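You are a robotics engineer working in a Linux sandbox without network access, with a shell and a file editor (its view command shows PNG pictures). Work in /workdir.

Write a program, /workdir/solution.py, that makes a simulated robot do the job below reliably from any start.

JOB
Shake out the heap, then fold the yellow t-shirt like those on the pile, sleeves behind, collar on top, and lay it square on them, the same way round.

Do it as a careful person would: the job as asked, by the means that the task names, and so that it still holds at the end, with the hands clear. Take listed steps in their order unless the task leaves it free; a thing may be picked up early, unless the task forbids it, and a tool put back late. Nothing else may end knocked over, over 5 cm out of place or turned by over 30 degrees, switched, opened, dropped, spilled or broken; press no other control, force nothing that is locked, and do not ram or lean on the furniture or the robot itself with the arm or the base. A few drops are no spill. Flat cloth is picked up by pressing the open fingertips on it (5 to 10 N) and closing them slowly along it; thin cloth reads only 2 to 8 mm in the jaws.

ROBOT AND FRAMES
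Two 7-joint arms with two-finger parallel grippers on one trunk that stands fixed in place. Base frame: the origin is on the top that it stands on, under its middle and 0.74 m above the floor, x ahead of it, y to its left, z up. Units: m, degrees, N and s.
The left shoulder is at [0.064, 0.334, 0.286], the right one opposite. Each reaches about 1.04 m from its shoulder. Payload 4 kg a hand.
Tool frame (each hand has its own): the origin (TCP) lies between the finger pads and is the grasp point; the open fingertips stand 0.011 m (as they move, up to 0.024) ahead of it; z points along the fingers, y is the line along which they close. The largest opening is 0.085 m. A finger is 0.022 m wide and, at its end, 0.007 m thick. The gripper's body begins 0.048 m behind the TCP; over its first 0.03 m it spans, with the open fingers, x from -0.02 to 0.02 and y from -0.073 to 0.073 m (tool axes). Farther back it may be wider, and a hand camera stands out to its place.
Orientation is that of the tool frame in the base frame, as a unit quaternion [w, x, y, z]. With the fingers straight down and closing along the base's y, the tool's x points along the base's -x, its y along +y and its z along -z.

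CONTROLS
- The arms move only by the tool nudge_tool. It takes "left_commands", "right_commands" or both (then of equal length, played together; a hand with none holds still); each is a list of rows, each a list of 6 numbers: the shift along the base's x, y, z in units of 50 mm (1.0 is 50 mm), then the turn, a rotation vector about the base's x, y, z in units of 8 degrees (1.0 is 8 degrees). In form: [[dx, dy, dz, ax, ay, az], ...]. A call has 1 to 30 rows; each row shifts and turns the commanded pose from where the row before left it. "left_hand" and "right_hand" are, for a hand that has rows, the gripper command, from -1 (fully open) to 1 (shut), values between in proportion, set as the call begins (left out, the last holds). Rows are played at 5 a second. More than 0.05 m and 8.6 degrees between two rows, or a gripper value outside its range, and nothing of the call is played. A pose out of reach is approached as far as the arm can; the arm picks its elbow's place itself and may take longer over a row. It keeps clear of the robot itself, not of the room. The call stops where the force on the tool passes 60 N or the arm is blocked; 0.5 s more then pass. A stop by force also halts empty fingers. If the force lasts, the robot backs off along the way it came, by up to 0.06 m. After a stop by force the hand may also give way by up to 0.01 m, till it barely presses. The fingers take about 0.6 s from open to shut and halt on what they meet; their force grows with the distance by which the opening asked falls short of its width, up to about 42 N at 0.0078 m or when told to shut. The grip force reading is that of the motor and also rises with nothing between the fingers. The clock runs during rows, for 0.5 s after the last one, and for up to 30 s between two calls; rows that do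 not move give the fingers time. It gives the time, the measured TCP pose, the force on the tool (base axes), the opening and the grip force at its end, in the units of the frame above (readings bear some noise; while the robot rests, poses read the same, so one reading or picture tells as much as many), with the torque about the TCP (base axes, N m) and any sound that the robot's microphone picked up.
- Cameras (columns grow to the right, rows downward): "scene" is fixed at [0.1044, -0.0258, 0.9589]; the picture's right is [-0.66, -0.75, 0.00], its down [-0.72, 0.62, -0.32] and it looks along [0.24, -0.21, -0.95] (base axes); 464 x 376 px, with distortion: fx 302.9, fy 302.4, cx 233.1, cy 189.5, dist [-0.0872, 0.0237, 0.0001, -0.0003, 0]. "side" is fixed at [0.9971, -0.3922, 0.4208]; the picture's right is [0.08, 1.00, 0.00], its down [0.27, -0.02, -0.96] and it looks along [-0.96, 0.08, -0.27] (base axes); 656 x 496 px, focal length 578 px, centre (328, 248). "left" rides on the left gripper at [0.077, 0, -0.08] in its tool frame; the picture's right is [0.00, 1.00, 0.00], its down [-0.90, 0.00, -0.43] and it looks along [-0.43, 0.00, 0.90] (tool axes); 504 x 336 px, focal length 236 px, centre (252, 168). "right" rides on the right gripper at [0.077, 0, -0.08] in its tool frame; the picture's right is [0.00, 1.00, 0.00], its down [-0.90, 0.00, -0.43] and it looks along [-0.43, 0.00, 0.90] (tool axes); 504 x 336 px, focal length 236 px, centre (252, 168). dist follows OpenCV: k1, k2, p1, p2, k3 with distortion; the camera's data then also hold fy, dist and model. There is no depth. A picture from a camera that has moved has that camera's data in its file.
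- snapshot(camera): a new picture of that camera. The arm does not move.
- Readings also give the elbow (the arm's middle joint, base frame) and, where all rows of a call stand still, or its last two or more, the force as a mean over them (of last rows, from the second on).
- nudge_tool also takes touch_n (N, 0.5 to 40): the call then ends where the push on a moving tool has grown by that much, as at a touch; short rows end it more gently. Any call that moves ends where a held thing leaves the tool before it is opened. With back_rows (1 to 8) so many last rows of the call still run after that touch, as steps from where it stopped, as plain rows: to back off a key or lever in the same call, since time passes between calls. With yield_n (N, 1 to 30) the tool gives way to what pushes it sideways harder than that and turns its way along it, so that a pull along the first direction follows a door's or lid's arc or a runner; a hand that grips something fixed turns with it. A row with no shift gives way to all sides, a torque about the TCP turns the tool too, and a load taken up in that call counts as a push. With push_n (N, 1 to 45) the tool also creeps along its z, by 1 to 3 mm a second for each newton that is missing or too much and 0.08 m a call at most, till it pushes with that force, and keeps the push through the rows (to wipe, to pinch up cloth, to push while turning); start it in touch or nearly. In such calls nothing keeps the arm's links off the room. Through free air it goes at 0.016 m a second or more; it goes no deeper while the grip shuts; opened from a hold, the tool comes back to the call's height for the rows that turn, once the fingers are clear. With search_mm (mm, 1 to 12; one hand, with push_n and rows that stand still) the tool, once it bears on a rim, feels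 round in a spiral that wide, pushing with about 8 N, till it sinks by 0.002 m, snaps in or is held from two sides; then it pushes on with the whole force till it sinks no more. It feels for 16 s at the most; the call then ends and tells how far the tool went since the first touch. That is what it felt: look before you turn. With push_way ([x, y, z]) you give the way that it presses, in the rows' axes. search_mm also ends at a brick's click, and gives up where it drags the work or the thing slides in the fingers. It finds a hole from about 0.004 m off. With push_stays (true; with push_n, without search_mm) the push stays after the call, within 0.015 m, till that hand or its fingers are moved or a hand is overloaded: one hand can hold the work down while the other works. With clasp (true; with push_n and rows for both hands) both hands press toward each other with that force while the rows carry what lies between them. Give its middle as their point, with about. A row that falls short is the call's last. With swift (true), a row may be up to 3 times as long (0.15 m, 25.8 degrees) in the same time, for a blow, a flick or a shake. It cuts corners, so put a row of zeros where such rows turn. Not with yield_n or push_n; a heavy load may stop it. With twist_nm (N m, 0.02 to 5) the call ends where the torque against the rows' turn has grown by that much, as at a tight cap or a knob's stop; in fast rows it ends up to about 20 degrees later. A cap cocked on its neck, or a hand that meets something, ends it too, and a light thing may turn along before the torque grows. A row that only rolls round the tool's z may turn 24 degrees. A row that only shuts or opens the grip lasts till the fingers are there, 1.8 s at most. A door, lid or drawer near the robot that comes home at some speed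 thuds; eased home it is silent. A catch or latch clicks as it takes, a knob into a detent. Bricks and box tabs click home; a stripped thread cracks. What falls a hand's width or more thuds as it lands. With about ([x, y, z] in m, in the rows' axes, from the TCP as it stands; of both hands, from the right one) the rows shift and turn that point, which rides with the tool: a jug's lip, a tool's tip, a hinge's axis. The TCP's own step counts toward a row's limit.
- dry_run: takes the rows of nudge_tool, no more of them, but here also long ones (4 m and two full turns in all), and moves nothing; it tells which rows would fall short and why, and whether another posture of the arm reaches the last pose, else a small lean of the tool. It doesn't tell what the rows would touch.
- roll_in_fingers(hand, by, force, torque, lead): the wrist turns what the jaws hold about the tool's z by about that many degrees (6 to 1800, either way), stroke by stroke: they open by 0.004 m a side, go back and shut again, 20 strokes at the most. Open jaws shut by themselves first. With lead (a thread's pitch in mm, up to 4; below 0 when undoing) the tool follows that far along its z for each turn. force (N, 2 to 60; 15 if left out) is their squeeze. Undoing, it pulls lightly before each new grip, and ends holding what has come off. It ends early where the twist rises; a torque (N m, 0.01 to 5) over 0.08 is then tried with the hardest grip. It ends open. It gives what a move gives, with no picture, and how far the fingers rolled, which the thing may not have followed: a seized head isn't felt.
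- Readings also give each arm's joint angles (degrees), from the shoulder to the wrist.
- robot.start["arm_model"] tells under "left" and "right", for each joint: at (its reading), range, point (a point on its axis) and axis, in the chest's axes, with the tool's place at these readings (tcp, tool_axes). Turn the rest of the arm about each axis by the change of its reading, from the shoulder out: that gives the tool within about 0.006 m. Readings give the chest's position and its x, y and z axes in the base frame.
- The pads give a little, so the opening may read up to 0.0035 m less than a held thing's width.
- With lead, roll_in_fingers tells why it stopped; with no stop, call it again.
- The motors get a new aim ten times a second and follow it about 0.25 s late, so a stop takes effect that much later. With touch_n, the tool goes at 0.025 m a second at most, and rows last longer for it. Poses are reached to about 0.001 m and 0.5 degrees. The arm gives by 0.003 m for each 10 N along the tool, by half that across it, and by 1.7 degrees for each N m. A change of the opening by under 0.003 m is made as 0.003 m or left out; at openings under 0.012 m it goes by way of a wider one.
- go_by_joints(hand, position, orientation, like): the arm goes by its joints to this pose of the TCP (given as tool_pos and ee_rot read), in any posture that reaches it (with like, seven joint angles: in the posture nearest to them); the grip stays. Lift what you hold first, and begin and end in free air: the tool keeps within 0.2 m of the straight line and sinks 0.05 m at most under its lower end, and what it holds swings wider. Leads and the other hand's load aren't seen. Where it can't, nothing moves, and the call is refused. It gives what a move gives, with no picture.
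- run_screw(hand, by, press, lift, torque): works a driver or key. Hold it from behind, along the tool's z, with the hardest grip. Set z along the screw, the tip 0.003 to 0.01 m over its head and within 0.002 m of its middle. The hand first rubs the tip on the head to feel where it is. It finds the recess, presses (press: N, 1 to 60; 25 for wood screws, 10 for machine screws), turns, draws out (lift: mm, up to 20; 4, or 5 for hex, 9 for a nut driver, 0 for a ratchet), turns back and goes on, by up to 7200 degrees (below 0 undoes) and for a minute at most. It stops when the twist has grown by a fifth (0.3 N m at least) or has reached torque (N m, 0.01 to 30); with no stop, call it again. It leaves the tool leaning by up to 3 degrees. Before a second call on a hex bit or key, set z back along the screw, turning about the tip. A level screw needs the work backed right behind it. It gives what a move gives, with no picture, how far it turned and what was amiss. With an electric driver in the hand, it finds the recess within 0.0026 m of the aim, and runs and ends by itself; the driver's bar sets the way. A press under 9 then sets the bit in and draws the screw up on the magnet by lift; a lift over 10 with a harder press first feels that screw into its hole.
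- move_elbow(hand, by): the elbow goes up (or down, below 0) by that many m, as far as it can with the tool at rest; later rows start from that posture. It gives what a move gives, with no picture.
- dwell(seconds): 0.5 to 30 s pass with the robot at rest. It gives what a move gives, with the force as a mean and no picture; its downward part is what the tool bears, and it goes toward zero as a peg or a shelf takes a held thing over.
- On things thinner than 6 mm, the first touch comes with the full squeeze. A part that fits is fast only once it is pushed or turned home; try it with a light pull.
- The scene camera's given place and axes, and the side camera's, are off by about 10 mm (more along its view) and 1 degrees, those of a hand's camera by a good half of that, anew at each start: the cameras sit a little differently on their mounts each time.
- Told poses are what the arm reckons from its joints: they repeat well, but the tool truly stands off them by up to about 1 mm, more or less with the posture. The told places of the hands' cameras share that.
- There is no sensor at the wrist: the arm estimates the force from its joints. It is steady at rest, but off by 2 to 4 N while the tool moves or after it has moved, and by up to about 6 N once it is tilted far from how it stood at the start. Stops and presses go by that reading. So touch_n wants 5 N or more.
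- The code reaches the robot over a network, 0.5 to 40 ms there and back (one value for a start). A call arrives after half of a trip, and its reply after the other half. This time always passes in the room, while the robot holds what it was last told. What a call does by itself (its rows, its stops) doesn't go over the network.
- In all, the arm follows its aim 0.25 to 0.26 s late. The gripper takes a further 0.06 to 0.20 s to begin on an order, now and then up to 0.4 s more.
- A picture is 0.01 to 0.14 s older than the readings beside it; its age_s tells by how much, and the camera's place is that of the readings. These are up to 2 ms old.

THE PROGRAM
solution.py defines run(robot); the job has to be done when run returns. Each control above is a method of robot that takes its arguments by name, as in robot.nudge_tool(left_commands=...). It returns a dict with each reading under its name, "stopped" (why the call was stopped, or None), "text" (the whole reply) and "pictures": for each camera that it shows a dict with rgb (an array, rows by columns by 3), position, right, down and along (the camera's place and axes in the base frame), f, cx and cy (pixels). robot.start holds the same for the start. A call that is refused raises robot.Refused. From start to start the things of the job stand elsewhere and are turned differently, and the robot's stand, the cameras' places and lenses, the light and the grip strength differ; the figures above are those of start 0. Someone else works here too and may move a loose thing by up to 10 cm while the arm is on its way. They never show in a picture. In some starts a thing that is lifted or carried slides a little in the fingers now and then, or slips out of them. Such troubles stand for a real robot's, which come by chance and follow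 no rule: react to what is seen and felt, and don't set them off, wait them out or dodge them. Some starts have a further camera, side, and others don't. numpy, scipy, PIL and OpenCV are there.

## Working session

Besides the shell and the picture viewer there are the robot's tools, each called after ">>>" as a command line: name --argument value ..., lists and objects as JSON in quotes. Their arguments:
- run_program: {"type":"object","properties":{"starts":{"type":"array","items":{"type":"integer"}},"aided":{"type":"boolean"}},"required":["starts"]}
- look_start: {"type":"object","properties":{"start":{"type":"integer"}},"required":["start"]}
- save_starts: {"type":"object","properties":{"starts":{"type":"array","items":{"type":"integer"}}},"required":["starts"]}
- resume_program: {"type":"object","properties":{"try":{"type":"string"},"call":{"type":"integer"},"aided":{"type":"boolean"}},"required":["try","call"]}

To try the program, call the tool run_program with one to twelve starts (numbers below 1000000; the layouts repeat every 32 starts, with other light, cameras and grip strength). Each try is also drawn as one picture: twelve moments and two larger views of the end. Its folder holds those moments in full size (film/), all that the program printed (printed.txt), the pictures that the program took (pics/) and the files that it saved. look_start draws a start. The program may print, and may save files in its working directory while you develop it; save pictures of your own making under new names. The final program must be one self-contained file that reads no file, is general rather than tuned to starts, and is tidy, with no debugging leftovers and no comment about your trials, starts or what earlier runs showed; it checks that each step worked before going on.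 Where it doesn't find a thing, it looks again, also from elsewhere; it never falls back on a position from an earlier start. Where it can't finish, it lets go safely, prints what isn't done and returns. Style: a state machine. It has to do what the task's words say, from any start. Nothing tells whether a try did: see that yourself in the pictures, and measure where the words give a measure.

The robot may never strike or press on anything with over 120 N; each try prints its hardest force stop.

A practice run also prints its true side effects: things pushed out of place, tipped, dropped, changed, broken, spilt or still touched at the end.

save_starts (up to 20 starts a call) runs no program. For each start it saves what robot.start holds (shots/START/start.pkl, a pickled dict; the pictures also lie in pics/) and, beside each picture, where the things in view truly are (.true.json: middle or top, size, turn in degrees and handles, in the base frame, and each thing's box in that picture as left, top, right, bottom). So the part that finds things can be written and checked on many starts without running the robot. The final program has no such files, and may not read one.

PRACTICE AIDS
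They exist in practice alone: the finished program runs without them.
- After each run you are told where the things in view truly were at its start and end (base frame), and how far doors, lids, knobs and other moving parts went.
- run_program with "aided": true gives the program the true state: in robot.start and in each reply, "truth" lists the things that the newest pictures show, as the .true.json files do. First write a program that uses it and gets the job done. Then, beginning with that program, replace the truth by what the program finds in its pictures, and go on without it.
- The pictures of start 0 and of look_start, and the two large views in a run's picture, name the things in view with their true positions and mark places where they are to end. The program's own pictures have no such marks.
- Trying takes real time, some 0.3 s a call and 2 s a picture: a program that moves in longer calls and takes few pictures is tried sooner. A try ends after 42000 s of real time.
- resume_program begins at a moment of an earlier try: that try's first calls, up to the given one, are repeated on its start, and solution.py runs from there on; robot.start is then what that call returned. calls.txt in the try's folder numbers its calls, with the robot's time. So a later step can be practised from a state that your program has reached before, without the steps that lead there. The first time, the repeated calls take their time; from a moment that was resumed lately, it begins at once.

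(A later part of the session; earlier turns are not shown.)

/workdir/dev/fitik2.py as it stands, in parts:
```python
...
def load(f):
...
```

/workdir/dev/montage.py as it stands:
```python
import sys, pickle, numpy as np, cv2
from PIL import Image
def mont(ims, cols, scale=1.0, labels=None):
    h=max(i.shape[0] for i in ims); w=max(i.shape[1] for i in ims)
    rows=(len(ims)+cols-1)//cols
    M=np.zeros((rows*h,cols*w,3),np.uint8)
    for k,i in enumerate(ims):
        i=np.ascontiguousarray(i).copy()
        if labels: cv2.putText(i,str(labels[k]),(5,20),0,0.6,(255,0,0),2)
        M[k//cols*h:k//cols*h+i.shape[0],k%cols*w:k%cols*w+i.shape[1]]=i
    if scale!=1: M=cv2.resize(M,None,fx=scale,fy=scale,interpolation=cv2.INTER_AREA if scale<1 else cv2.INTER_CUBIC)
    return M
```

```bash
cd /workdir; cat dev/exp5.py; cat dev/exp6.py | head -80; cat dev/fitik2.py; cat dev/show.py dev/ort.py dev/mf.py dev/clear.py
```

```text
def unit(deg): return np.array([np.cos(np.radians(deg)),np.sin(np.radians(deg))])
def head(v): return np.degrees(np.arctan2(v[1],v[0]))
class Frame:
    def __init__(s,o,phi): s.o=np.array(o,float); s.phi=phi; s.ev=unit(phi); s.eu=unit(phi-90)
    def xy(s,u,v): return s.o+u*s.eu+v*s.ev
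    def uv(s,p): d=np.array(p)[...,:2]-s.o; return np.stack([d@s.eu,d@s.ev],-1)
    def P(s,u,v,z,yaw,tu=0,tv=0): return P(*s.xy(u,v),z,s.phi+yaw,*(tu*s.eu+tv*s.ev))
UP=lambda z:P(0,0,z)
def pinch(b,poses,w=0.04,via={},lift=0.06):
    k={h[0]+'g':G(w) for h in poses}
    b.move(**{h:via.get(h,[])+[p+UP(0.034+lift),p+UP(0.034)] for h,p in poses.items()},**k,tag='approach')
    hs='both' if len(poses)==2 else list(poses)[0]
    b.grip(hs,G(w),3,push_n=7)
    b.grip(hs,1,2,push_n=7)
def corners(b,tag):
    b.snap('scene',tag); return np.array(b.truth['own_corners'])
def store(b,n):
    if hasattr(b.robot,'store'): b.robot.store(n)

YC=-0.165; XT=0.178
def release(b,d,w=0.03,up=0.1,hs=SIDES):
    b.grip('both' if len(hs)==2 else hs[0],G(w),2)
    b.move(**{h:[b.pose(h)+P(*d,0.02),b.pose(h)+P(*d,up)] for h in hs},tag='clear')
def look(b,tag,eye=(0.42,-0.1,0.5),at=(0.3,-0.17,0),yaw=-85):
    b.move(left=view_pose(eye,at,yaw),right=P(0.45,-0.52,0.2,-10))
    pic=b.snap('left',tag); b.snap('side',tag)
    return pic,corners(b,tag)
def s_drape(b):
    half=np.linalg.norm(b.pos('left')-b.pos('right'))/2-0.006; b.half=half
    W=[(0.62,0.32,15),(0.56,0.26,5),(0.42,0.17,-5),(0.28,0.10,-20),(XT+0.02,0.085,-30),(XT,0.05,-30)]
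    for V in (W[:4],W[4:]):
        b.move(left=[P(x,YC+half,z,-10,t) for x,z,t in V],right=[P(x,YC-half,z,10,t) for x,z,t in V],step=0.06)
        b.snap('side','draped'); b.snap('scene','draped')
    b.snap('left','draped'); b.snap('right','draped')
def s_sleeves(b):
    half=np.linalg.norm(b.pos('left')-b.pos('right'))/2
    def arc(sg,A): return [P(XT,YC+sg*(0.11+0.135*np.cos(np.radians(a))),0.04+0.10*np.sin(np.radians(a)),-10*sg,-30,sg*(-20+20*a/180)) for a in A]
    b.move(left=arc(1,(10,35,55,60,60,60,60)),right=arc(-1,(10,35,60,90,120,150,180)),step=0.05,turn=10)
    b.snap('side','sl1'); b.snap('scene','sl1')
    b.grip('right',G(0.03),2)
    r=b.pose('right')
    b.move(right=[r+P(0.01,0,0.05),r+P(0.05,-0.08,0.14),r+P(0.15,-0.25,0.16)],left=arc(1,(60,65,90,120,150,180)),step=0.07)
    release(b,(0.01,0),hs=('left',))
    look(b,'sleeves')
def s_hem(b):
    pic,c=look(b,'sleeves'); l,r=sorted(c[:2,:2],key=lambda p:-p[1]); yc=(l[1]+r[1])/2
    l=np.array([min(l[0]-0.014,0.535),l[1]-0.012]); r=np.array([min(r[0]-0.014,0.535),r[1]+0.012])
    pinch(b,{'left':P(*l,0,0),'right':P(*r,0,0)})
    def arc(p,sg): return [P(p[0],p[1]-sg*0.05*(1-np.cos(a)),0.028+0.028*np.sin(a)+0.006*a/np.pi,0,0,-sg*15*a/np.pi) for a in np.radians([45,90,135,180])]
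    b.move(left=arc(l,1),right=arc(r,-1),step=0.04,turn=8)
    b.snap('side','hem'); b.snap('scene','hem'); b.snap('left','hem')
    release(b,(0,0))
def s_half(b):
    pic,c=look(b,'strip'); p=pts_of(shirt_map(pic)); q=p[p[:,0]>p[:,0].max()-0.04]
    yc=(q[:,1].min()+q[:,1].max())/2; xh=min(c[:2,0].mean()-0.018,0.522); xn=b.truth['neck'][0]-0.012; say('strip',yc,np.ptp(q[:,1]),xh,xn)
    F=Frame((xn+0.14,yc),0); v=xh-F.o[0]
    pl=lambda f,v,z,tv=0:f.P(-0.078,v,z,-90,12,tv); pr=lambda f,v,z,tv=0:f.P(0.078,v,z,-90,-15,tv)
    pinch(b,{'left':pl(F,v,0),'right':pr(F,v,0)},w=0.04)
    W=[(F,v,0.07)]; R=0.17
    for a in (10,25,40,55,70):
        F2=Frame(F.o+[0.02+R*np.sin(np.radians(a)),R*(1-np.cos(np.radians(a)))],a); W.append((F2,v-0.01,0.085))
    b.move(left=[pl(*w) for w in W],right=[pr(*w) for w in W],step=0.048,turn=8)
    b.snap('side','towed'); b.snap('scene','towed')
    W=[(F2,v-0.05,0.15,0),(F2,0.15,0.2,0),(F2,0.04,0.185,5),(F2,-0.06,0.125,10),(F2,-0.115,0.05,20)]
    b.move(left=[pl(*w) for w in W],right=[pr(*w) for w in W],step=0.048,turn=8)
    b.snap('side','half'); b.snap('scene','half')
    release(b,-F2.ev*0.02)
def s_carry(b):
    pic,c=look(b,'packet',(0.46,0,0.45),(0.33,-0.07,0)); p=pts_of(shirt_map(pic,0.012))
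    (cx,cy),_,a=cv2.minAreaRect((p*1000).astype(np.float32)); F=Frame((cx/1000,cy/1000),(a-25)%90+25); p=F.uv(p)
    lo,hi=np.percentile(p,0.5,axis=0),np.percentile(p,99.5,axis=0); say('packet',F.o,F.phi,lo,hi)
    F=Frame(F.xy((lo[0]+hi[0])/2,hi[1]-0.014),F.phi); length=hi[1]-lo[1]
    pr=lambda f,v,z,tv=0:f.P(-0.075,v,z,-90,12,tv); pl=lambda f,v,z,tv=0:f.P(0.075,v,z,-90,-15,tv)
    pinch(b,{'right':pr(F,0,0),'left':pl(F,0,0)},w=0.05,via={'right':[pr(F,-0.2,0.2),pr(F,0,0.16)],'left':[pl(F,0.1,0.3),pl(F,0,0.16)]})
    pile=[t for l in b.log for t in l[3] if 'blue t' in t['name']]
    pc,pa=(pile[-1]['centre'][:2],pile[-1]['yaw']-90) if pile else ((0.35,0.3),-10)
    T=Frame(pc,pa+180); W=[(F,-0.03,0.12),(F,-0.12,0.25),(F,-0.14,0.33)]
    m=F.xy(0,-0.14); e=T.xy(0,0.1)
    for a in (0.25,0.5,0.75,1): W.append((Frame(m+(e-m)*a+[0.1*np.sin(np.pi*a),0],F.phi+(T.phi-F.phi)*a),0,0.33,25*a))
    b.move(right=[pr(*w) for w in W],left=[pl(*w) for w in W],step=0.048,turn=8)
    b.snap('side','carried'); b.snap('scene','carried')
    W=[(T,0.1,0.29,25),(T,0.04,0.24,25),(T,-0.04,0.16,25),(T,-0.09,0.11,25),(T,-0.115,0.08,30)]
    b.move(right=[pr(*w) for w in W],left=[pl(*w) for w in W],step=0.03,turn=8)
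    b.snap('scene','placed')
    release(b,-T.ev*0.025,0.04)
    b.move(left=view_pose([pc[0]+0.08,pc[1],0.45],[pc[0]-0.04,pc[1],0],0),right=P(0.5,-0.2,0.25,60))
    b.snap('left','end'); b.snap('scene','end'); b.snap('side','end')
STAGES=[s_drape,s_sleeves,s_hem,s_half,s_carry]
def run(robot):
    import os
    b=Bot(robot); a,z=map(int,os.environ.get('ST','0,2').split(','))
    for k in range(a,z): STAGES[k](b); store(b,'st%d'%(k+1))
import os
def unit(deg): return np.array([np.cos(np.radians(deg)),np.sin(np.radians(deg))])
def head(v): return np.degrees(np.arctan2(v[1],v[0]))
class Frame:
    def __init__(s,o,phi): s.o=np.array(o,float); s.phi=phi; s.ev=unit(phi); s.eu=unit(phi+90)
    def xy(s,u,v): return s.o+u*s.eu+v*s.ev
    def uv(s,p): d=np.array(p)[...,:2]-s.o; return np.stack([d@s.eu,d@s.ev],-1)
    def P(s,u,v,z,yaw,tu=0,tv=0): return P(*s.xy(u,v),z,s.phi+yaw,*(tu*s.eu+tv*s.ev))
UP=lambda z:P(0,0,z)
class Stop(Exception): pass
def elbow(b,h):
    if abs(b.last[h+'_joint angles'][2])>20: b.note(b.robot.move_elbow(hand=h,by=0.3),'elbow')
def tip(p): return p-P(*(0.024*orient(*p[3:]).apply([0,0,1])))
def pinch(b,poses,w=0.035,via={},lift=0.05,z0=0.0):
    k={h[0]+'g':G(w) for h in poses}
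    def back(p,d):
        z=orient(*p[3:]).apply([0,0,1]); return p+P(*(z*(d/z[2])))
    b.move(**{h:via.get(h,[])+[back(p,0.034+z0)+UP(lift)] for h,p in poses.items()},**k,tag='hover')
    for h in poses: elbow(b,h)
    b.move(**{h:back(p,0.034+z0) for h,p in poses.items()},tag='approach',step=0.04)
    hs='both' if len(poses)==2 else list(poses)[0]
    b.grip(hs,G(w),3,push_n=7)
    b.grip(hs,1,2,push_n=7)
    if min(b.last[h+'_opening'] for h in poses)<0.0008:
        for c in ('left','right','side','scene'): b.snap(c,'empty')
        raise Stop()
def corners(b,tag):
    b.snap('side',tag); return np.array(b.truth['own_corners'])
def release(b,d=(0,0),w=0.03,up=0.1,hs=SIDES,back=0.035):
    b.grip('both' if len(hs)==2 else hs[0],G(w),2)
    e={h:b.pose(h)+P(*(-back*b.rot(h).apply([0,0,1])))+P(*d,0) for h in hs}
    b.move(**{h:[e[h],e[h]+UP(up)] for h in hs},tag='clear',step=0.06)
def look(b,tag,eye=(0.36,-0.06,0.46),at=(0.36,-0.07,0),yaw=-90,right=P(0.4,-0.45,0.25,-45)):
    b.move(left=view_pose(eye,at,yaw),right=right)
    for h in SIDES: elbow(b,h)
    pic=b.snap('left',tag); b.snap('scene',tag)
    return pic,corners(b,tag)

def s_tips(b):
    YC=-0.16; half=0.245
    W=[(0.63,0.43,25),(0.62,0.3,15),(0.5,0.2,5),(0.36,0.13,-5),(0.24,0.08,-20)]
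    go=lambda V:b.move(left=[P(x,YC+half,z,-10,t) for x,z,t in V],right=[P(x,YC-half,z,10,t) for x,z,t in V],step=0.07)
    go(W); c=corners(b,'tips'); e=c[:2,0].max()-0.53
    if e>0: go([(max(0.24-e*1.2,0.18),0.08,-30)])
    release(b,(0,0),up=0.12)
def s_hem(b):
    c=corners(b,'tips'); l,r=sorted(c[:2,:2],key=lambda p:-p[1]); F=Frame((l+r)/2,head(l-r)-90); d=np.linalg.norm(l-r)/2-0.022
    v=min(-0.012,0.525-max(l[0],r[0]))
    pinch(b,{'left':F.P(d,v,0,90),'right':F.P(-d,v,0,-90)})
    T=Frame((0.135,-0.115),-8); d+=0.002
    def go(W,**k): b.move(left=[T.P(d,v,z,90,0,t) for v,z,t in W],right=[T.P(-d,v,z,-90,0,t) for v,z,t in W],**k)
    go([(0.36,0.2,10),(0.37,0.52,35)],step=0.08)
    b.snap('side','hemhold'); b.snap('scene','hemhold')
    go([(0.5,0.5,35),(0.5,0.3,15),(0.38,0.18,0),(0.2,0.1,-15),(0.1,0.075,-25),(0.035,0.045,-35)],step=0.07)
    b.snap('side','draped')
    release(b,(0,0),back=0.03)
def frame(b,c):
    l,r=sorted(c[:2,:2],key=lambda p:-p[1]); o=(l+r)/2; n=np.array(b.truth['neck'][:2])
    F=Frame(o,head(n-o)); say('frame',o,F.phi,F.uv(c).round(3).tolist(),F.uv(n).round(3)); return F
def side(b,F,sg,end,drag):
    near,far=('left','right') if sg>0 else ('right','left')
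    t=F.uv(end); s=t+(np.array([sg*0.16,0.33])-t)*0.36 if abs(t[0])>0.22 else np.array([sg*0.175,0.325]); uh,vh=0.147,0.04; us,vs=abs(s[0]),s[1]
    tv=-12 if sg>0 else -24
    ph=lambda u,z,tu=0:F.P(sg*u,vh,z,0,sg*tu,tv)
    ps=lambda u,z,tu=20:F.P(sg*u,vs,z,sg*90,sg*tu,0)
    pinch(b,{near:ph(uh,0),far:ps(us,0)},w=0.03,via={near:[ph(uh,0.25)],far:[ps(0,0.25)]})
    uf=0.105; A=np.radians([30,60,90,120,150,180]); rh=uh-0.015-uf; rs=0.222-uf; c=drag+0.015
    H=[tip(ph(uh+drag,0.012))]+[tip(ph(c+uf+rh*np.cos(a),0.01+rh*0.8*np.sin(a)+0.002*a,30*a/np.pi)) for a in A]
    S=[tip(ps(us+c,0.045))]+[tip(ps(c+uf+rs*np.cos(a),0.012+rs*0.8*np.sin(a)+0.002*a,20+10*a/np.pi)) for a in A]
    b.move(**{near:H,far:S},step=0.048,turn=8)
    b.snap('side','fold'); b.snap(near,'fold')
    release(b,up=0.12)
    return Frame(F.xy(sg*drag,0),F.phi)
def s_left(b):
    pic,c=look(b,'flat'); F=frame(b,c); end=max(c[2:],key=lambda p:p[1])
    if F.uv(b.truth['neck'])[1]<0.36: raise Stop()
    b.F=side(b,F,1,end,0.02); b.F0=F.uv(min(c[:2],key=lambda p:p[1]))
def s_right(b):
    pic,c=look(b,'left'); r=min(c[:2,:2],key=lambda p:p[1]); n=np.array(b.truth['neck'][:2]); end=min(c[2:],key=lambda p:p[1])
    F=Frame(r,head(n-r)-np.degrees(np.arctan2(0.161,0.46))); F=Frame(F.xy(0.161,0),F.phi); say('frame',F.o,F.phi,F.uv(c).round(3).tolist())
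import sys,re,glob; sys.path.insert(0,'/workdir/dev')
from kin import *
np.set_printoptions(precision=0,suppress=True,linewidth=200)
def load(f):
    L=open(f).read().split('\n'); out=[]
    for i,l in enumerate(L):
        if l.startswith('      l ['):
            d={'tag':L[i-1].split()[1],'n':int(L[i-1].split()[0]),'t':float(L[i-1].split()[3])}
            for h,x in(('left',l),('right',L[i+1])):
                a=re.findall(r'\[([^\]]*)\]',x); d[h]=(np.r_[eval(a[0]),eval(a[1])],np.radians(eval(a[3])))
            out.append(d)
    return out
def swivel(h,q):
    P=ARMS[h].fk(q)[2]; s=np.r_[P[0][:2],0.286]; n=P[5]-s; n/=np.linalg.norm(n); e=P[3]-s; e-=n*(e@n); u=np.array([0,0,1.])-n*n[2]
    return np.degrees(np.arctan2(np.cross(u,e)@n,u@e))
def run(h,a,b,via=[],**k):
    q=a[1].copy(); pts=[a[0]]+via+[b[0]]
    for u,v in zip(pts,pts[1:]):
        n=int(max(np.linalg.norm((v-u)[:3])/0.03,np.linalg.norm((v-u)[3:])/8))+2
        for t in np.linspace(0,1,n)[1:]:
            x=u+(v-u)*t; q=ARMS[h].step(q,x[:3],orient(*x[3:]).as_matrix(),iters=2,**k)
    return q
if __name__=='__main__':
  for f in ['runs/009_start2/log.txt','runs/006_start2/log.txt']:
    R=load(f)
    for a,b in zip(R,R[1:]):
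        if b['tag']=='elbow': continue
        for h in('left','right'):
            d=b[h][0]-a[h][0]
            if np.linalg.norm(d[:3])<0.05 and np.linalg.norm(d[3:])<10: continue
            q=run(h,a[h],b[h])
            print(b['n'],b['tag'],h[0],(d*[100,100,100,1,1,1]).round(),'sw %.0f -> %.0f model %.0f'%(swivel(h,a[h][1]),swivel(h,b[h][1]),swivel(h,q)),np.degrees(b[h][1]),np.degrees(q-b[h][1]))
import sys,glob; sys.path.insert(0,'/workdir/dev')
from montage import *
# usage: show.py out cols scale run:idx,idx ...
out,cols,scale=sys.argv[1],int(sys.argv[2]),float(sys.argv[3]); ims=[];lab=[]
for a in sys.argv[4:]:
    run,_,sel=a.partition(':'); L=pickle.load(open(glob.glob(f'/workdir/runs/{run}')[0]+'/log.pkl','rb'))
    if sel and sel[0] in '-0123456789': idx=[int(i) for i in sel.split(',')]
    else: idx=[i for i,l in enumerate(L) if not sel or any(x in l[0]+' '+l[1] for x in sel.split(','))]
    for i in idx:
        im=L[i][2]['rgb']; ims.append(cv2.resize(im,None,fx=504/im.shape[1],fy=504/im.shape[1],interpolation=cv2.INTER_AREA)); lab.append(f'{run[-2:]} {i} {L[i][0]}')
Image.fromarray(mont(ims,cols,scale,lab)).save(f'/workdir/view/{out}.png')
import sys,pickle,numpy as np,cv2
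sys.path.insert(0,'/workdir/dev')
from montage import *
# ort.py cols ppm x0 x1 y0 y1 run:idx,...
cols,ppm=int(sys.argv[1]),float(sys.argv[2]); x0,x1,y0,y1=map(float,sys.argv[3:7]); ims=[];lab=[]
for a in sys.argv[7:]:
    run,_,sel=a.partition(':'); L=pickle.load(open(f'/workdir/runs/{run}/log.pkl','rb'))
    idx=[int(i) for i in sel.split(',')] if sel[0] in '-0123456789' else [i for i,l in enumerate(L) if l[1] in('left','right') and l[0] in sel.split(',')]
    for i in idx:
        pic=L[i][2]; y,x=np.meshgrid(np.arange(y1,y0,-1/ppm),np.arange(x1,x0,-1/ppm))
        z=0.045 if L[i][0] in('end','pile') else 0.008
        d=np.stack([x,y,np.full_like(x,z)],-1)-pic['position']; w=np.maximum(d@pic['along'],1e-3)
        im=cv2.remap(pic['rgb'],(pic['cx']+pic['f']*(d@pic['right'])/w).astype(np.float32),(pic['cy']+pic['f']*(d@pic['down'])/w).astype(np.float32),cv2.INTER_CUBIC)
        px=lambda p:(int((y1-p[1])*ppm),int((x1-p[0])*ppm))
        for gx in np.arange(-0.2,0.8,0.05):
            for gy in np.arange(-0.7,0.7,0.05): cv2.circle(im,px((gx,gy)),2 if round(gx*20)%2==0 and round(gy*20)%2==0 else 1,(0,0,255),-1)
        for t in L[i][3] or []:
            if 'own_corners' in t:
                for p in t['own_corners']+[t['neck']]: cv2.circle(im,px(p),4,(255,0,0),1)
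        ims.append(im); lab.append(f'{run[-3:]} {i} {L[i][0]}')
Image.fromarray(mont(ims,cols,1,lab)).save('/workdir/view/a.png')
import sys; sys.path.insert(0,'/workdir/dev')
from montage import *
# mf.py name t0 t1 n cols scale
F=[f for f in pickle.load(open(f'/workdir/runs/{sys.argv[1]}/film.pkl','rb')) if float(sys.argv[2])<=f[0]<=float(sys.argv[3])]
n,cols=int(sys.argv[4]),int(sys.argv[5]); F=[F[int(i)] for i in np.unique(np.linspace(0,len(F)-1,n).round())]
Image.fromarray(mont([cv2.imdecode(f[1],1)[:,70:434] for f in F],cols,float(sys.argv[6]),['%.1f'%f[0] for f in F])).save('/workdir/view/a.png')
import sys; sys.path.insert(0,'/workdir/dev')
from kin import *
def chain(h,q):
    x,R,P,A=ARMS[h].fk(q)
    z=R[:,2]
    b=np.r_[P[0][:2],0.0]; sh=np.r_[P[0][:2],0.286]
    pts=[b,sh,P[3],P[5],x-0.15*z,x]
    return pts,x,R
def samp(pts,n=12): return np.array([a+(b-a)*t for a,b in zip(pts,pts[1:]) for t in np.linspace(0,1,n)])
NM=['base','upper','fore','wrist','grip']
def clearance(ql,qr):
    a,_,_=chain('left',ql); b,_,_=chain('right',qr); A,B=samp(a),samp(b)
    D=np.linalg.norm(A[:,None]-B[None],axis=2); i,j=np.unravel_index(D.argmin(),D.shape)
    return D.min(),NM[i//12],NM[j//12]
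if __name__=='__main__':
    import re,glob
    for h in ARMS: print(h,np.round(ARMS[h].fk(ARMS[h].q0)[2],3).tolist(),np.round(ARMS[h].tcp,3),np.degrees(ARMS[h].lim).round().tolist())
    for f in sorted(glob.glob('/workdir/runs/006*/log.txt')):
        L=open(f).read().split('\n'); print(f)
        for i,l in enumerate(L):
            if l.startswith('      l ['):
                q=[np.radians(eval(x[x.rindex('['):])) for x in (l,L[i+1])]
                d=clearance(*q)
                if d[0]<0.25: print('  ',L[i-1][:30],np.round(d[0],3),d[1:],l[8:32],L[i+1][8:32],[x for x in L[i+2:i+4] if '#' in x])
```

```bash
cd /workdir; ls runs; ls runs/009_start2; cat runs/009_start2/log.txt | cut -c1-220 | tail -150
```

```text
002_start1
004_start0
005_start0
005_start1
005_start10
005_start12
005_start18
005_start2
005_start20
005_start22
005_start3
005_start4
005_start5
005_start9
006_start0
006_start2
006_start3
006_start9
007_start2
008_start2
009_start2
m
calls.txt
film
film.png
log.pkl
log.txt
pics
printed.txt
solution.py
      r [0.154, -0.236, 0.083] [-7.0, -27.0, 3.0] 0.0363 [1.4, -1.5, -1.7] [38, 27, 26, 143, -30, 43, 8]
58 snap right hover
      truth [[0.12, -0.221, 0.006], [0.154, -0.028, 0.006], [0.515, -0.117, 0.013], [0.492, -0.168, 0.012]] [0.569, -0.16, -0.034] 0.62 0.033
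59 approach t 121.4 real 1113 stop None
      l [0.36, 0.301, 0.3] [0.0, 0.0, 0.0] 0.0239 [-0.1, 1.0, -0.8] [12, 0, 6, 108, 0, 72, -5]
      r [0.154, -0.236, 0.03] [-7.0, -27.0, 3.0] 0.0363 [-0.7, -1.4, 2.3] [31, 38, 18, 145, -42, 32, 20]
60 press t 122.5 real 1139 stop None
      l [0.36, 0.301, 0.3] [0.0, -0.0, 0.0] 0.0239 [-0.1, 1.0, -0.7] [12, 0, 6, 108, 0, 72, -5]
      r [0.154, -0.235, 0.029] [-7.0, -27.0, 3.0] 0.0367 [1.6, -1.4, 6.2] [31, 38, 17, 145, -42, 31, 21]
61 grip t 123.7 real 1169 stop None
      l [0.36, 0.301, 0.3] [0.0, -0.0, 0.0] 0.0239 [-0.1, 1.1, -0.9] [12, 0, 6, 108, 0, 72, -5]
      r [0.153, -0.235, 0.03] [-7.0, -27.0, 4.0] 0.0044 [0.5, -0.5, 6.7] [30, 38, 17, 145, -42, 31, 21]
62 snap right pinched
      truth [[0.115, -0.235, 0.009], [0.148, -0.037, 0.005], [0.512, -0.118, 0.014], [0.489, -0.171, 0.013]] [0.571, -0.159, -0.032] 0.62 0.033
63 move t 127.1 real 1276 stop None
      l [0.36, 0.301, 0.3] [0.0, 0.0, 0.0] 0.0239 [0.2, 1.5, -0.9] [12, 0, 6, 108, 0, 72, -5]
      r [0.162, -0.176, 0.03] [-7.0, -31.0, -32.0] 0.004 [0.5, -2.4, 1.4] [25, 59, -38, 115, 24, 64, -88]
64 snap side fold
      truth [[0.123, -0.19, 0.016], [0.13, -0.066, 0.005], [0.498, -0.124, 0.013], [0.478, -0.178, 0.012]] [0.569, -0.161, -0.022] 0.59 0.033
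65 grip t 128.3 real 1314 stop None
      l [0.36, 0.301, 0.3] [0.0, -0.0, 0.0] 0.0239 [0.2, 1.4, -0.9] [12, 0, 6, 108, 0, 72, -5]
      r [0.163, -0.176, 0.031] [-7.0, -31.0, -32.0] 0.0239 [0.3, -1.9, 1.6] [25, 58, -38, 115, 24, 64, -88]
66 clear t 129.7 real 1345 stop None
      l [0.36, 0.301, 0.3] [0.0, -0.0, 0.0] 0.0239 [0.0, 1.5, -1.0] [12, 0, 6, 108, 0, 72, -5]
      r [0.165, -0.145, 0.137] [-7.0, -31.0, -31.0] 0.0239 [0.8, -2.7, -1.9] [23, 47, -46, 109, 14, 79, -86]
STAGE 4
67 move t 131.4 real 1350 stop None
      l [0.359, 0.3, 0.3] [0.0, 0.0, 0.0] 0.0239 [1.1, 0.6, -2.6] [11, 0, 6, 108, 0, 72, -6]
      r [0.3, -0.121, 0.5] [0.0, 11.0, -0.0] 0.0853 [0.5, -1.2, -2.2] [-8, -2, -52, 73, 6, 101, -43]
68 elbow t 132.2 real 1352 stop None
      l [0.359, 0.3, 0.3] [0.0, -0.0, 0.0] 0.0239 [1.2, 0.6, -2.4] [11, 0, 6, 108, 0, 72, -6]
      r [0.3, -0.121, 0.5] [0.0, 11.0, -0.0] 0.0853 [0.2, -0.8, -2.3] [-8, -3, -52, 74, 6, 100, -43]
69 snap right strip
      truth [[0.125, -0.185, 0.012], [0.132, -0.066, 0.005], [0.498, -0.124, 0.013], [0.477, -0.178, 0.012]] [0.569, -0.161, -0.022] 0.6 0.033
70 snap side strip
      truth [[0.125, -0.185, 0.012], [0.132, -0.066, 0.005], [0.498, -0.124, 0.013], [0.477, -0.178, 0.012]] [0.569, -0.161, -0.022] 0.6 0.033
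edges [ 0.117 -0.121] -4.4 len 0.459 [[-0.101, 0.108], [-0.105, 0.111], [-0.113, 0.112], [-0.114, 0.117], [-0.123, 0.118], [-0.123, 0.119], [-0.122, 0.121], [-0.121, 0.122], [-0.12, 0.125], [-0.121, 0.124], [-0.12, 0.124
71 hover t 134.9 real 1362 stop None
      l [0.13, -0.029, 0.087] [-95.0, -2.0, -18.0] 0.0399 [1.3, 1.2, -1.0] [61, 24, -15, 136, -5, 4, 25]
      r [0.117, -0.193, 0.086] [-95.0, -1.0, -18.0] 0.0403 [0.7, -1.9, 0.3] [-55, -48, -96, 141, -42, 57, -102]
72 elbow t 138.3 real 1372 stop None
      l [0.13, -0.028, 0.087] [-95.0, -2.0, -18.0] 0.0399 [1.6, 1.5, -1.0] [61, 24, -15, 136, -5, 4, 25]
      r [0.117, -0.193, 0.086] [-94.0, -1.0, -18.0] 0.0403 [-0.3, 0.8, -0.4] [-107, -20, -175, 142, 6, 35, -168]
73 snap left hover
      truth [[0.125, -0.185, 0.012], [0.132, -0.066, 0.005], [0.498, -0.124, 0.013], [0.477, -0.178, 0.012]] [0.569, -0.161, -0.022] 0.6 0.033
74 snap right hover
      truth [[0.125, -0.185, 0.012], [0.132, -0.066, 0.005], [0.498, -0.124, 0.013], [0.477, -0.178, 0.012]] [0.569, -0.161, -0.022] 0.6 0.033
75 approach t 140.1 real 1404 stop None
      l [0.13, -0.03, 0.033] [-94.0, -1.0, -18.0] 0.0399 [1.1, 1.0, 0.3] [63, 34, -13, 138, -4, -9, 26]
      r [0.118, -0.194, 0.034] [-95.0, -2.0, -18.0] 0.0403 [-0.2, -0.6, -0.5] [-102, -32, -167, 145, -2, 21, -158]
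76 press t 141.2 real 1433 stop None
      l [0.13, -0.032, 0.028] [-94.0, -1.0, -18.0] 0.0399 [0.8, 0.4, 1.7] [64, 35, -13, 138, -4, -10, 26]
      r [0.118, -0.195, 0.029] [-94.0, -1.0, -18.0] 0.0407 [0.3, 1.3, 5.7] [-102, -34, -167, 145, -3, 19, -158]
77 grip t 142.7 real 1480 stop None
      l [0.131, -0.032, 0.029] [-94.0, -1.0, -18.0] 0.0036 [0.6, 2.8, 6.4] [64, 35, -12, 138, -5, -10, 26]
      r [0.118, -0.195, 0.029] [-95.0, -1.0, -18.0] 0.0021 [1.7, -0.6, 6.2] [-96, -34, -159, 145, -15, 20, -144]
78 snap left pinched
      truth [[0.109, -0.18, 0.003], [0.124, -0.064, 0.013], [0.484, -0.121, 0.013], [0.465, -0.177, 0.012]] [0.568, -0.159, -0.008] 0.6 0.033
79 snap right pinched
      truth [[0.109, -0.18, 0.003], [0.124, -0.064, 0.013], [0.484, -0.121, 0.013], [0.465, -0.177, 0.012]] [0.568, -0.159, -0.008] 0.6 0.033
80 move t 145.2 real 1558 stop None
      l [0.341, -0.051, 0.131] [-94.0, -1.0, -5.0] 0.0032 [0.2, 3.4, 0.1] [43, 32, -13, 99, 5, 46, 38]
      r [0.329, -0.215, 0.13] [-94.0, -1.0, -5.0] 0.0021 [1.0, 0.4, -1.0] [-125, -20, -140, 126, -12, 42, -101]
81 snap left mid
      truth [[0.335, -0.177, 0.097], [0.333, -0.079, 0.109], [0.484, -0.121, 0.013], [0.465, -0.177, 0.012]] [0.568, -0.159, -0.008] 0.43 0.125
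82 snap side mid
      truth [[0.335, -0.177, 0.097], [0.333, -0.079, 0.109], [0.484, -0.121, 0.013], [0.465, -0.177, 0.012]] [0.568, -0.159, -0.008] 0.43 0.125
83 move t 147.1 real 1620 stop None
      l [0.535, -0.067, 0.058] [-94.0, -15.0, 1.0] 0.0032 [0.1, 0.4, 1.4] [32, 67, -13, 41, 3, 85, 56]
      r [0.521, -0.232, 0.058] [-94.0, -15.0, 1.0] 0.0021 [-1.5, -0.9, -2.2] [-153, -53, -144, 83, -31, 70, -78]
84 snap side half
      truth [[0.519, -0.196, 0.033], [0.52, -0.091, 0.038], [0.487, -0.124, 0.014], [0.468, -0.175, 0.011]] [0.568, -0.159, -0.009] 0.33 0.054
85 grip t 148.8 real 1664 stop None
      l [0.535, -0.067, 0.058] [-94.0, -15.0, 1.0] 0.0244 [1.7, 2.2, 0.1] [32, 67, -12, 41, 3, 85, 55]
      r [0.522, -0.233, 0.058] [-94.0, -15.0, 1.0] 0.0239 [-0.7, -0.7, -2.5] [-153, -53, -144, 83, -31, 70, -77]
86 clear t 150.3 real 1693 stop None
      l [0.563, -0.069, 0.164] [-94.0, -0.0, 0.0] 0.0244 [-0.4, 1.5, -2.2] [35, 53, -10, 49, 8, 78, 52]
      r [0.55, -0.234, 0.165] [-95.0, 0.0, 0.0] 0.0239 [0.4, -1.6, -1.6] [-146, -39, -138, 87, -28, 65, -80]
STAGE 5
87 move t 153.1 real 1701 stop None
      l [0.36, 0.299, 0.3] [0.0, 0.0, -0.0] 0.0244 [-0.6, 2.1, -1.2] [17, 0, 12, 108, 0, 72, -6]
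      r [0.401, -0.11, 0.359] [-0.0, 11.0, -0.0] 0.0848 [0.4, 0.0, -0.5] [-122, -8, -153, 91, 3, 73, -32]
88 elbow t 153.9 real 1703 stop None
      l [0.36, 0.299, 0.299] [0.0, 0.0, -0.0] 0.0244 [-0.5, 2.1, -1.3] [17, 0, 12, 108, 0, 72, -6]
      r [0.401, -0.11, 0.359] [-0.0, 11.0, -0.0] 0.0848 [0.4, 0.0, -0.4] [-122, -8, -153, 91, 3, 73, -32]
89 snap right packet
      truth [[0.522, -0.203, 0.029], [0.542, -0.098, 0.019], [0.486, -0.125, 0.014], [0.468, -0.175, 0.011]] [0.568, -0.159, -0.009] 0.33 0.048
90 snap side packet
      truth [[0.522, -0.203, 0.029], [0.542, -0.098, 0.019], [0.486, -0.125, 0.014], [0.468, -0.175, 0.011]] [0.568, -0.159, -0.009] 0.33 0.048
rect [ 0.4516134  -0.14604567] -0.5672683715820312 [-0.12705318 -0.12669711] [0.12580606 0.12584568]
91 hover t 158.2 real 1716 stop None
      l [0.337, -0.064, 0.095] [89.0, -0.0, -8.0] 0.0552 [1.6, 1.2, -1.3] [79, 39, 42, 105, -45, 47, -102]
      r [0.336, -0.226, 0.094] [-91.0, 0.0, 8.0] 0.0548 [-0.1, -1.1, -2.3] [-131, -28, -126, 133, -50, 41, -47]
92 elbow t 160.0 real 1722 stop None
      l [0.338, -0.063, 0.094] [89.0, -0.0, -8.0] 0.0552 [1.1, 1.6, -0.5] [57, 34, 9, 104, -17, 37, -126]
      r [0.336, -0.226, 0.094] [-91.0, 0.0, 8.0] 0.0548 [-0.5, -1.2, -2.2] [-131, -28, -126, 133, -50, 41, -47]
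93 elbow t 162.2 real 1728 stop None
      l [0.337, -0.063, 0.094] [89.0, -0.0, -8.0] 0.0552 [1.0, 1.6, -0.4] [57, 34, 9, 104, -17, 37, -126]
      r [0.336, -0.226, 0.094] [-91.0, 0.0, 8.0] 0.0548 [1.4, -1.3, -1.7] [-163, -20, -168, 134, -26, 28, -73]
94 snap left hover
      truth [[0.522, -0.203, 0.029], [0.542, -0.098, 0.019], [0.486, -0.125, 0.014], [0.468, -0.175, 0.011]] [0.568, -0.159, -0.009] 0.33 0.048
95 snap right hover
      truth [[0.522, -0.203, 0.029], [0.542, -0.098, 0.019], [0.486, -0.125, 0.014], [0.468, -0.175, 0.011]] [0.568, -0.159, -0.009] 0.33 0.048
96 approach t 163.2 real 1743 stop None
      l [0.338, -0.064, 0.038] [90.0, 0.0, -8.0] 0.0552 [-1.1, 1.6, -1.2] [56, 40, 7, 106, -19, 29, -124]
      r [0.336, -0.227, 0.038] [-90.0, -0.0, 8.0] 0.0548 [0.3, 0.4, -0.6] [-165, -30, -170, 136, -45, 18, -54]
97 press t 164.3 real 1774 stop None
      l [0.338, -0.065, 0.029] [90.0, 0.0, -8.0] 0.0552 [2.1, 2.8, 1.1] [56, 42, 7, 106, -20, 28, -124]
      r [0.336, -0.226, 0.031] [-90.0, -0.0, 8.0] 0.0552 [0.4, -0.4, -0.9] [-166, -31, -172, 137, -47, 16, -52]
98 grip t 169.8 real 1975 stop None
      l [0.338, -0.068, 0.032] [90.0, 1.0, -8.0] 0.0036 [1.9, -1.3, 7.5] [56, 41, 7, 106, -20, 28, -124]
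      r [0.337, -0.225, 0.032] [-90.0, 0.0, 8.0] 0.0088 [0.9, -1.1, 7.6] [-166, -31, -172, 137, -47, 16, -52]
99 snap left pinched
      truth [[0.505, -0.212, 0.028], [0.522, -0.095, 0.02], [0.475, -0.128, 0.014], [0.455, -0.177, 0.011]] [0.56, -0.164, 0.002] 0.32 0.045
100 snap right pinched
      truth [[0.505, -0.212, 0.028], [0.522, -0.095, 0.02], [0.475, -0.128, 0.014], [0.455, -0.177, 0.011]] [0.56, -0.164, 0.002] 0.32 0.045
101 move t 172.8 real 2067 stop None
      l [0.426, -0.063, 0.339] [90.0, -1.0, -8.0] 0.0036 [2.2, 1.2, -1.1] [51, 28, 14, 65, -13, 84, -128]
      r [0.424, -0.229, 0.341] [-91.0, -0.0, 8.0] 0.0084 [0.3, -0.6, -3.7] [-139, -12, -136, 91, -16, 82, -86]
102 snap side lifted
      truth [[0.438, -0.25, 0.132], [0.465, -0.021, 0.104], [0.431, -0.086, 0.135], [0.428, -0.187, 0.181]] [0.404, -0.16, 0.071] 0.11 0.342
103 move t 176.7 real 2183 stop None
      l [0.246, 0.406, 0.322] [72.0, -26.0, 0.0] 0.0032 [1.8, 0.6, -0.8] [10, 4, 26, 106, 5, 96, -56]
      r [0.195, 0.251, 0.322] [-108.0, -21.0, 16.0] 0.0084 [-0.3, -0.3, -2.4] [-103, -38, -146, 59, -47, 91, -156]
104 snap side over
      truth [[0.175, 0.235, 0.111], [0.275, 0.416, 0.081], [0.245, 0.435, 0.099], [0.185, 0.296, 0.166]] [0.162, 0.334, 0.058] 0.12 0.322
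105 snap scene over
      truth [[0.174, 0.234, 0.111], [0.274, 0.417, 0.081], [0.244, 0.436, 0.099], [0.185, 0.296, 0.165]] [0.16, 0.335, 0.059] 0.12 0.322
106 move t 180.9 real 2325 stop None
      l [0.471, 0.334, 0.08] [72.0, -21.0, -2.0] 0.0032 [0.7, -0.3, -1.6] [10, 46, 19, 89, -14, 69, -58]
      r [0.421, 0.178, 0.08] [-108.0, -16.0, 14.0] 0.0084 [0.4, -0.3, -0.9] [-123, -60, -144, 62, -53, 78, -125]
107 snap scene placed
      truth [[0.238, 0.192, 0.029], [0.307, 0.407, 0.045], [0.307, 0.425, 0.016], [0.31, 0.269, 0.056]] [0.214, 0.312, 0.022] 0.36 0.08
108 snap side placed
      truth [[0.238, 0.192, 0.029], [0.307, 0.407, 0.045], [0.307, 0.425, 0.016], [0.31, 0.269, 0.056]] [0.214, 0.312, 0.022] 0.36 0.08
109 grip t 182.1 real 2364 stop None
      l [0.471, 0.334, 0.08] [72.0, -21.0, -2.0] 0.0353 [0.9, -0.3, -1.6] [10, 46, 19, 89, -14, 70, -58]
      r [0.421, 0.178, 0.08] [-108.0, -17.0, 14.0] 0.0357 [0.5, -0.4, -0.9] [-123, -60, -144, 62, -53, 78, -125]
110 clear t 183.6 real 2395 stop None
      l [0.506, 0.322, 0.183] [72.0, -12.0, -5.0] 0.0353 [1.3, 0.5, 0.7] [10, 34, 20, 86, -14, 75, -59]
      r [0.456, 0.168, 0.183] [-108.0, -7.0, 11.0] 0.0357 [0.7, -0.7, -1.9] [-120, -53, -138, 56, -45, 83, -132]
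111 move t 186.8 real 2402 stop None
      l [0.314, 0.29, 0.36] [0.0, 11.0, 0.0] 0.0853 [0.3, 0.0, -3.3] [20, -16, 6, 111, 5, 75, -16]
      r [0.5, -0.199, 0.25] [-30.0, 0.0, 0.0] 0.0357 [1.5, -2.2, -1.3] [-143, -26, -144, 87, -16, 71, -29]
112 snap left end
      truth [[0.238, 0.191, 0.028], [0.307, 0.407, 0.044], [0.307, 0.425, 0.016], [0.309, 0.269, 0.057]] [0.214, 0.312, 0.022] 0.38 0.074
113 snap scene end
      truth [[0.238, 0.191, 0.028], [0.307, 0.407, 0.044], [0.307, 0.425, 0.016], [0.309, 0.269, 0.057]] [0.214, 0.312, 0.022] 0.38 0.074
114 snap side end
      truth [[0.238, 0.191, 0.028], [0.307, 0.407, 0.044], [0.307, 0.425, 0.016], [0.309, 0.269, 0.057]] [0.214, 0.312, 0.022] 0.38 0.074
```

```bash
cd /workdir; python3 dev/show.py a 4 0.9 009_start2:flat,left,sleeve,strip,mid,packet,lifted,end 2>&1 | tail -2; python3 - <<'E'
import pickle
L=pickle.load(open('/workdir/runs/009_start2/log.pkl','rb'))
print([(i,l[0],l[1]) for i,l in enumerate(L)])
E
```

```text
[(0, 'tips', 'side'), (1, 'tips', 'side'), (2, 'hover', 'left'), (3, 'hover', 'right'), (4, 'pinched', 'left'), (5, 'pinched', 'right'), (6, 'hemhold', 'side'), (7, 'draped', 'side'), (8, 'draped', 'left'), (9, 'flat', 'right'), (10, 'flat', 'side'), (11, 'hover', 'left'), (12, 'hover', 'right'), (13, 'pinched', 'left'), (14, 'pinched', 'right'), (15, 'fold', 'side'), (16, 'fold', 'left'), (17, 'left', 'right'), (18, 'left', 'side'), (19, 'hover', 'right'), (20, 'pinched', 'right'), (21, 'fold', 'side'), (22, 'sleeve', 'right'), (23, 'sleeve', 'side'), (24, 'hover', 'right'), (25, 'pinched', 'right'), (26, 'fold', 'side'), (27, 'strip', 'right'), (28, 'strip', 'side'), (29, 'hover', 'left'), (30, 'hover', 'right'), (31, 'pinched', 'left'), (32, 'pinched', 'right'), (33, 'mid', 'left'), (34, 'mid', 'side'),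 (35, 'half', 'side'), (36, 'packet', 'right'), (37, 'packet', 'side'), (38, 'hover', 'left'), (39, 'hover', 'right'), (40, 'pinched', 'left'), (41, 'pinched', 'right'), (42, 'lifted', 'side'), (43, 'over', 'side'), (44, 'over', 'scene'), (45, 'placed', 'scene'), (46, 'placed', 'side'), (47, 'end', 'left'), (48, 'end', 'scene'), (49, 'end', 'side')]
```

View /workdir/runs/009_start2/film.png

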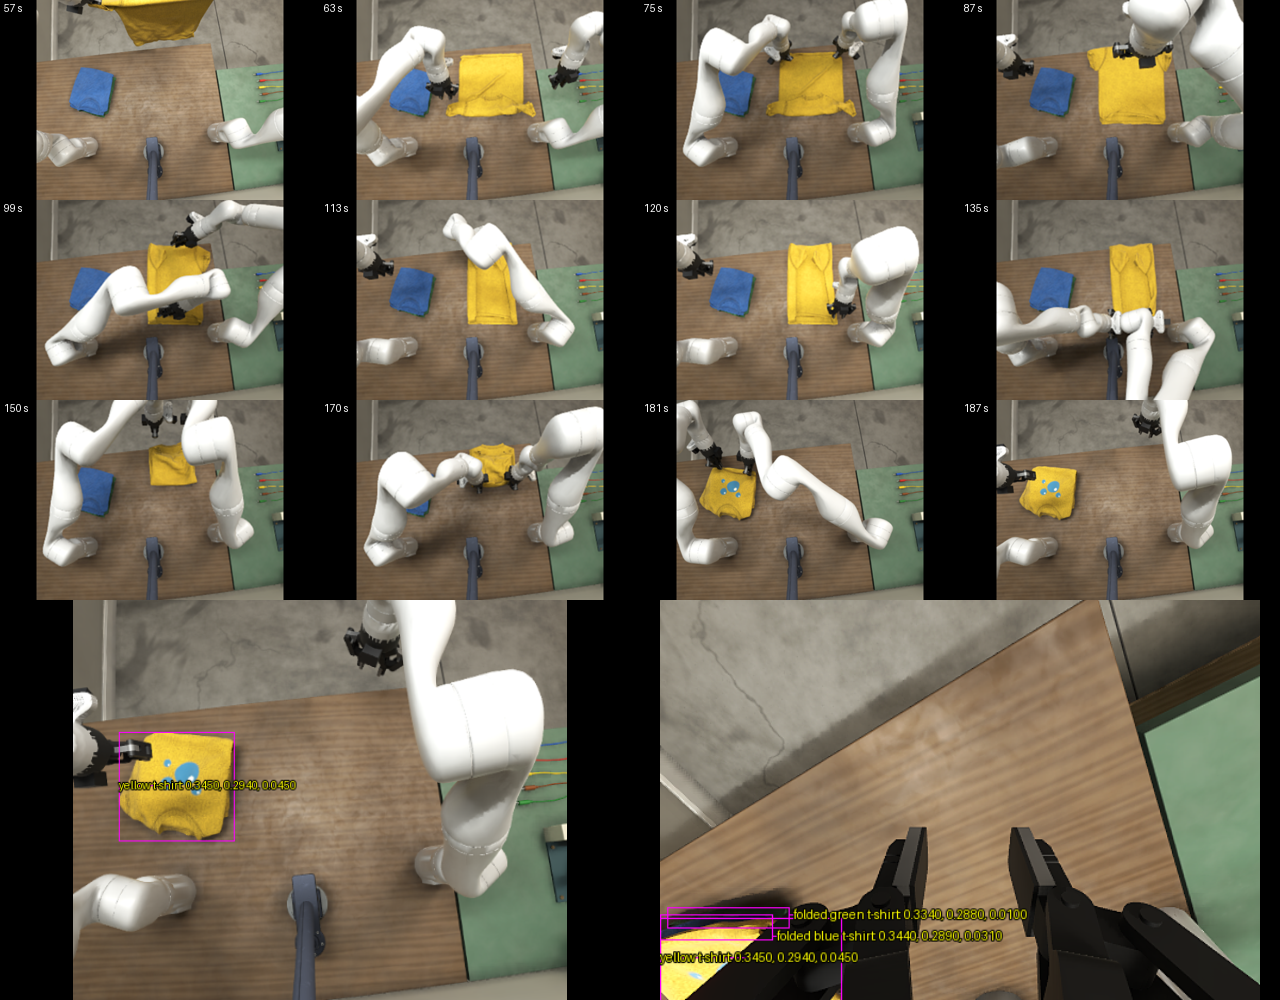

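```bash
cd /workdir; python3 dev/show.py a 3 1.0 009_start2:31,32,33,36,38,39,40,41,47
```

```text
(no output)
```

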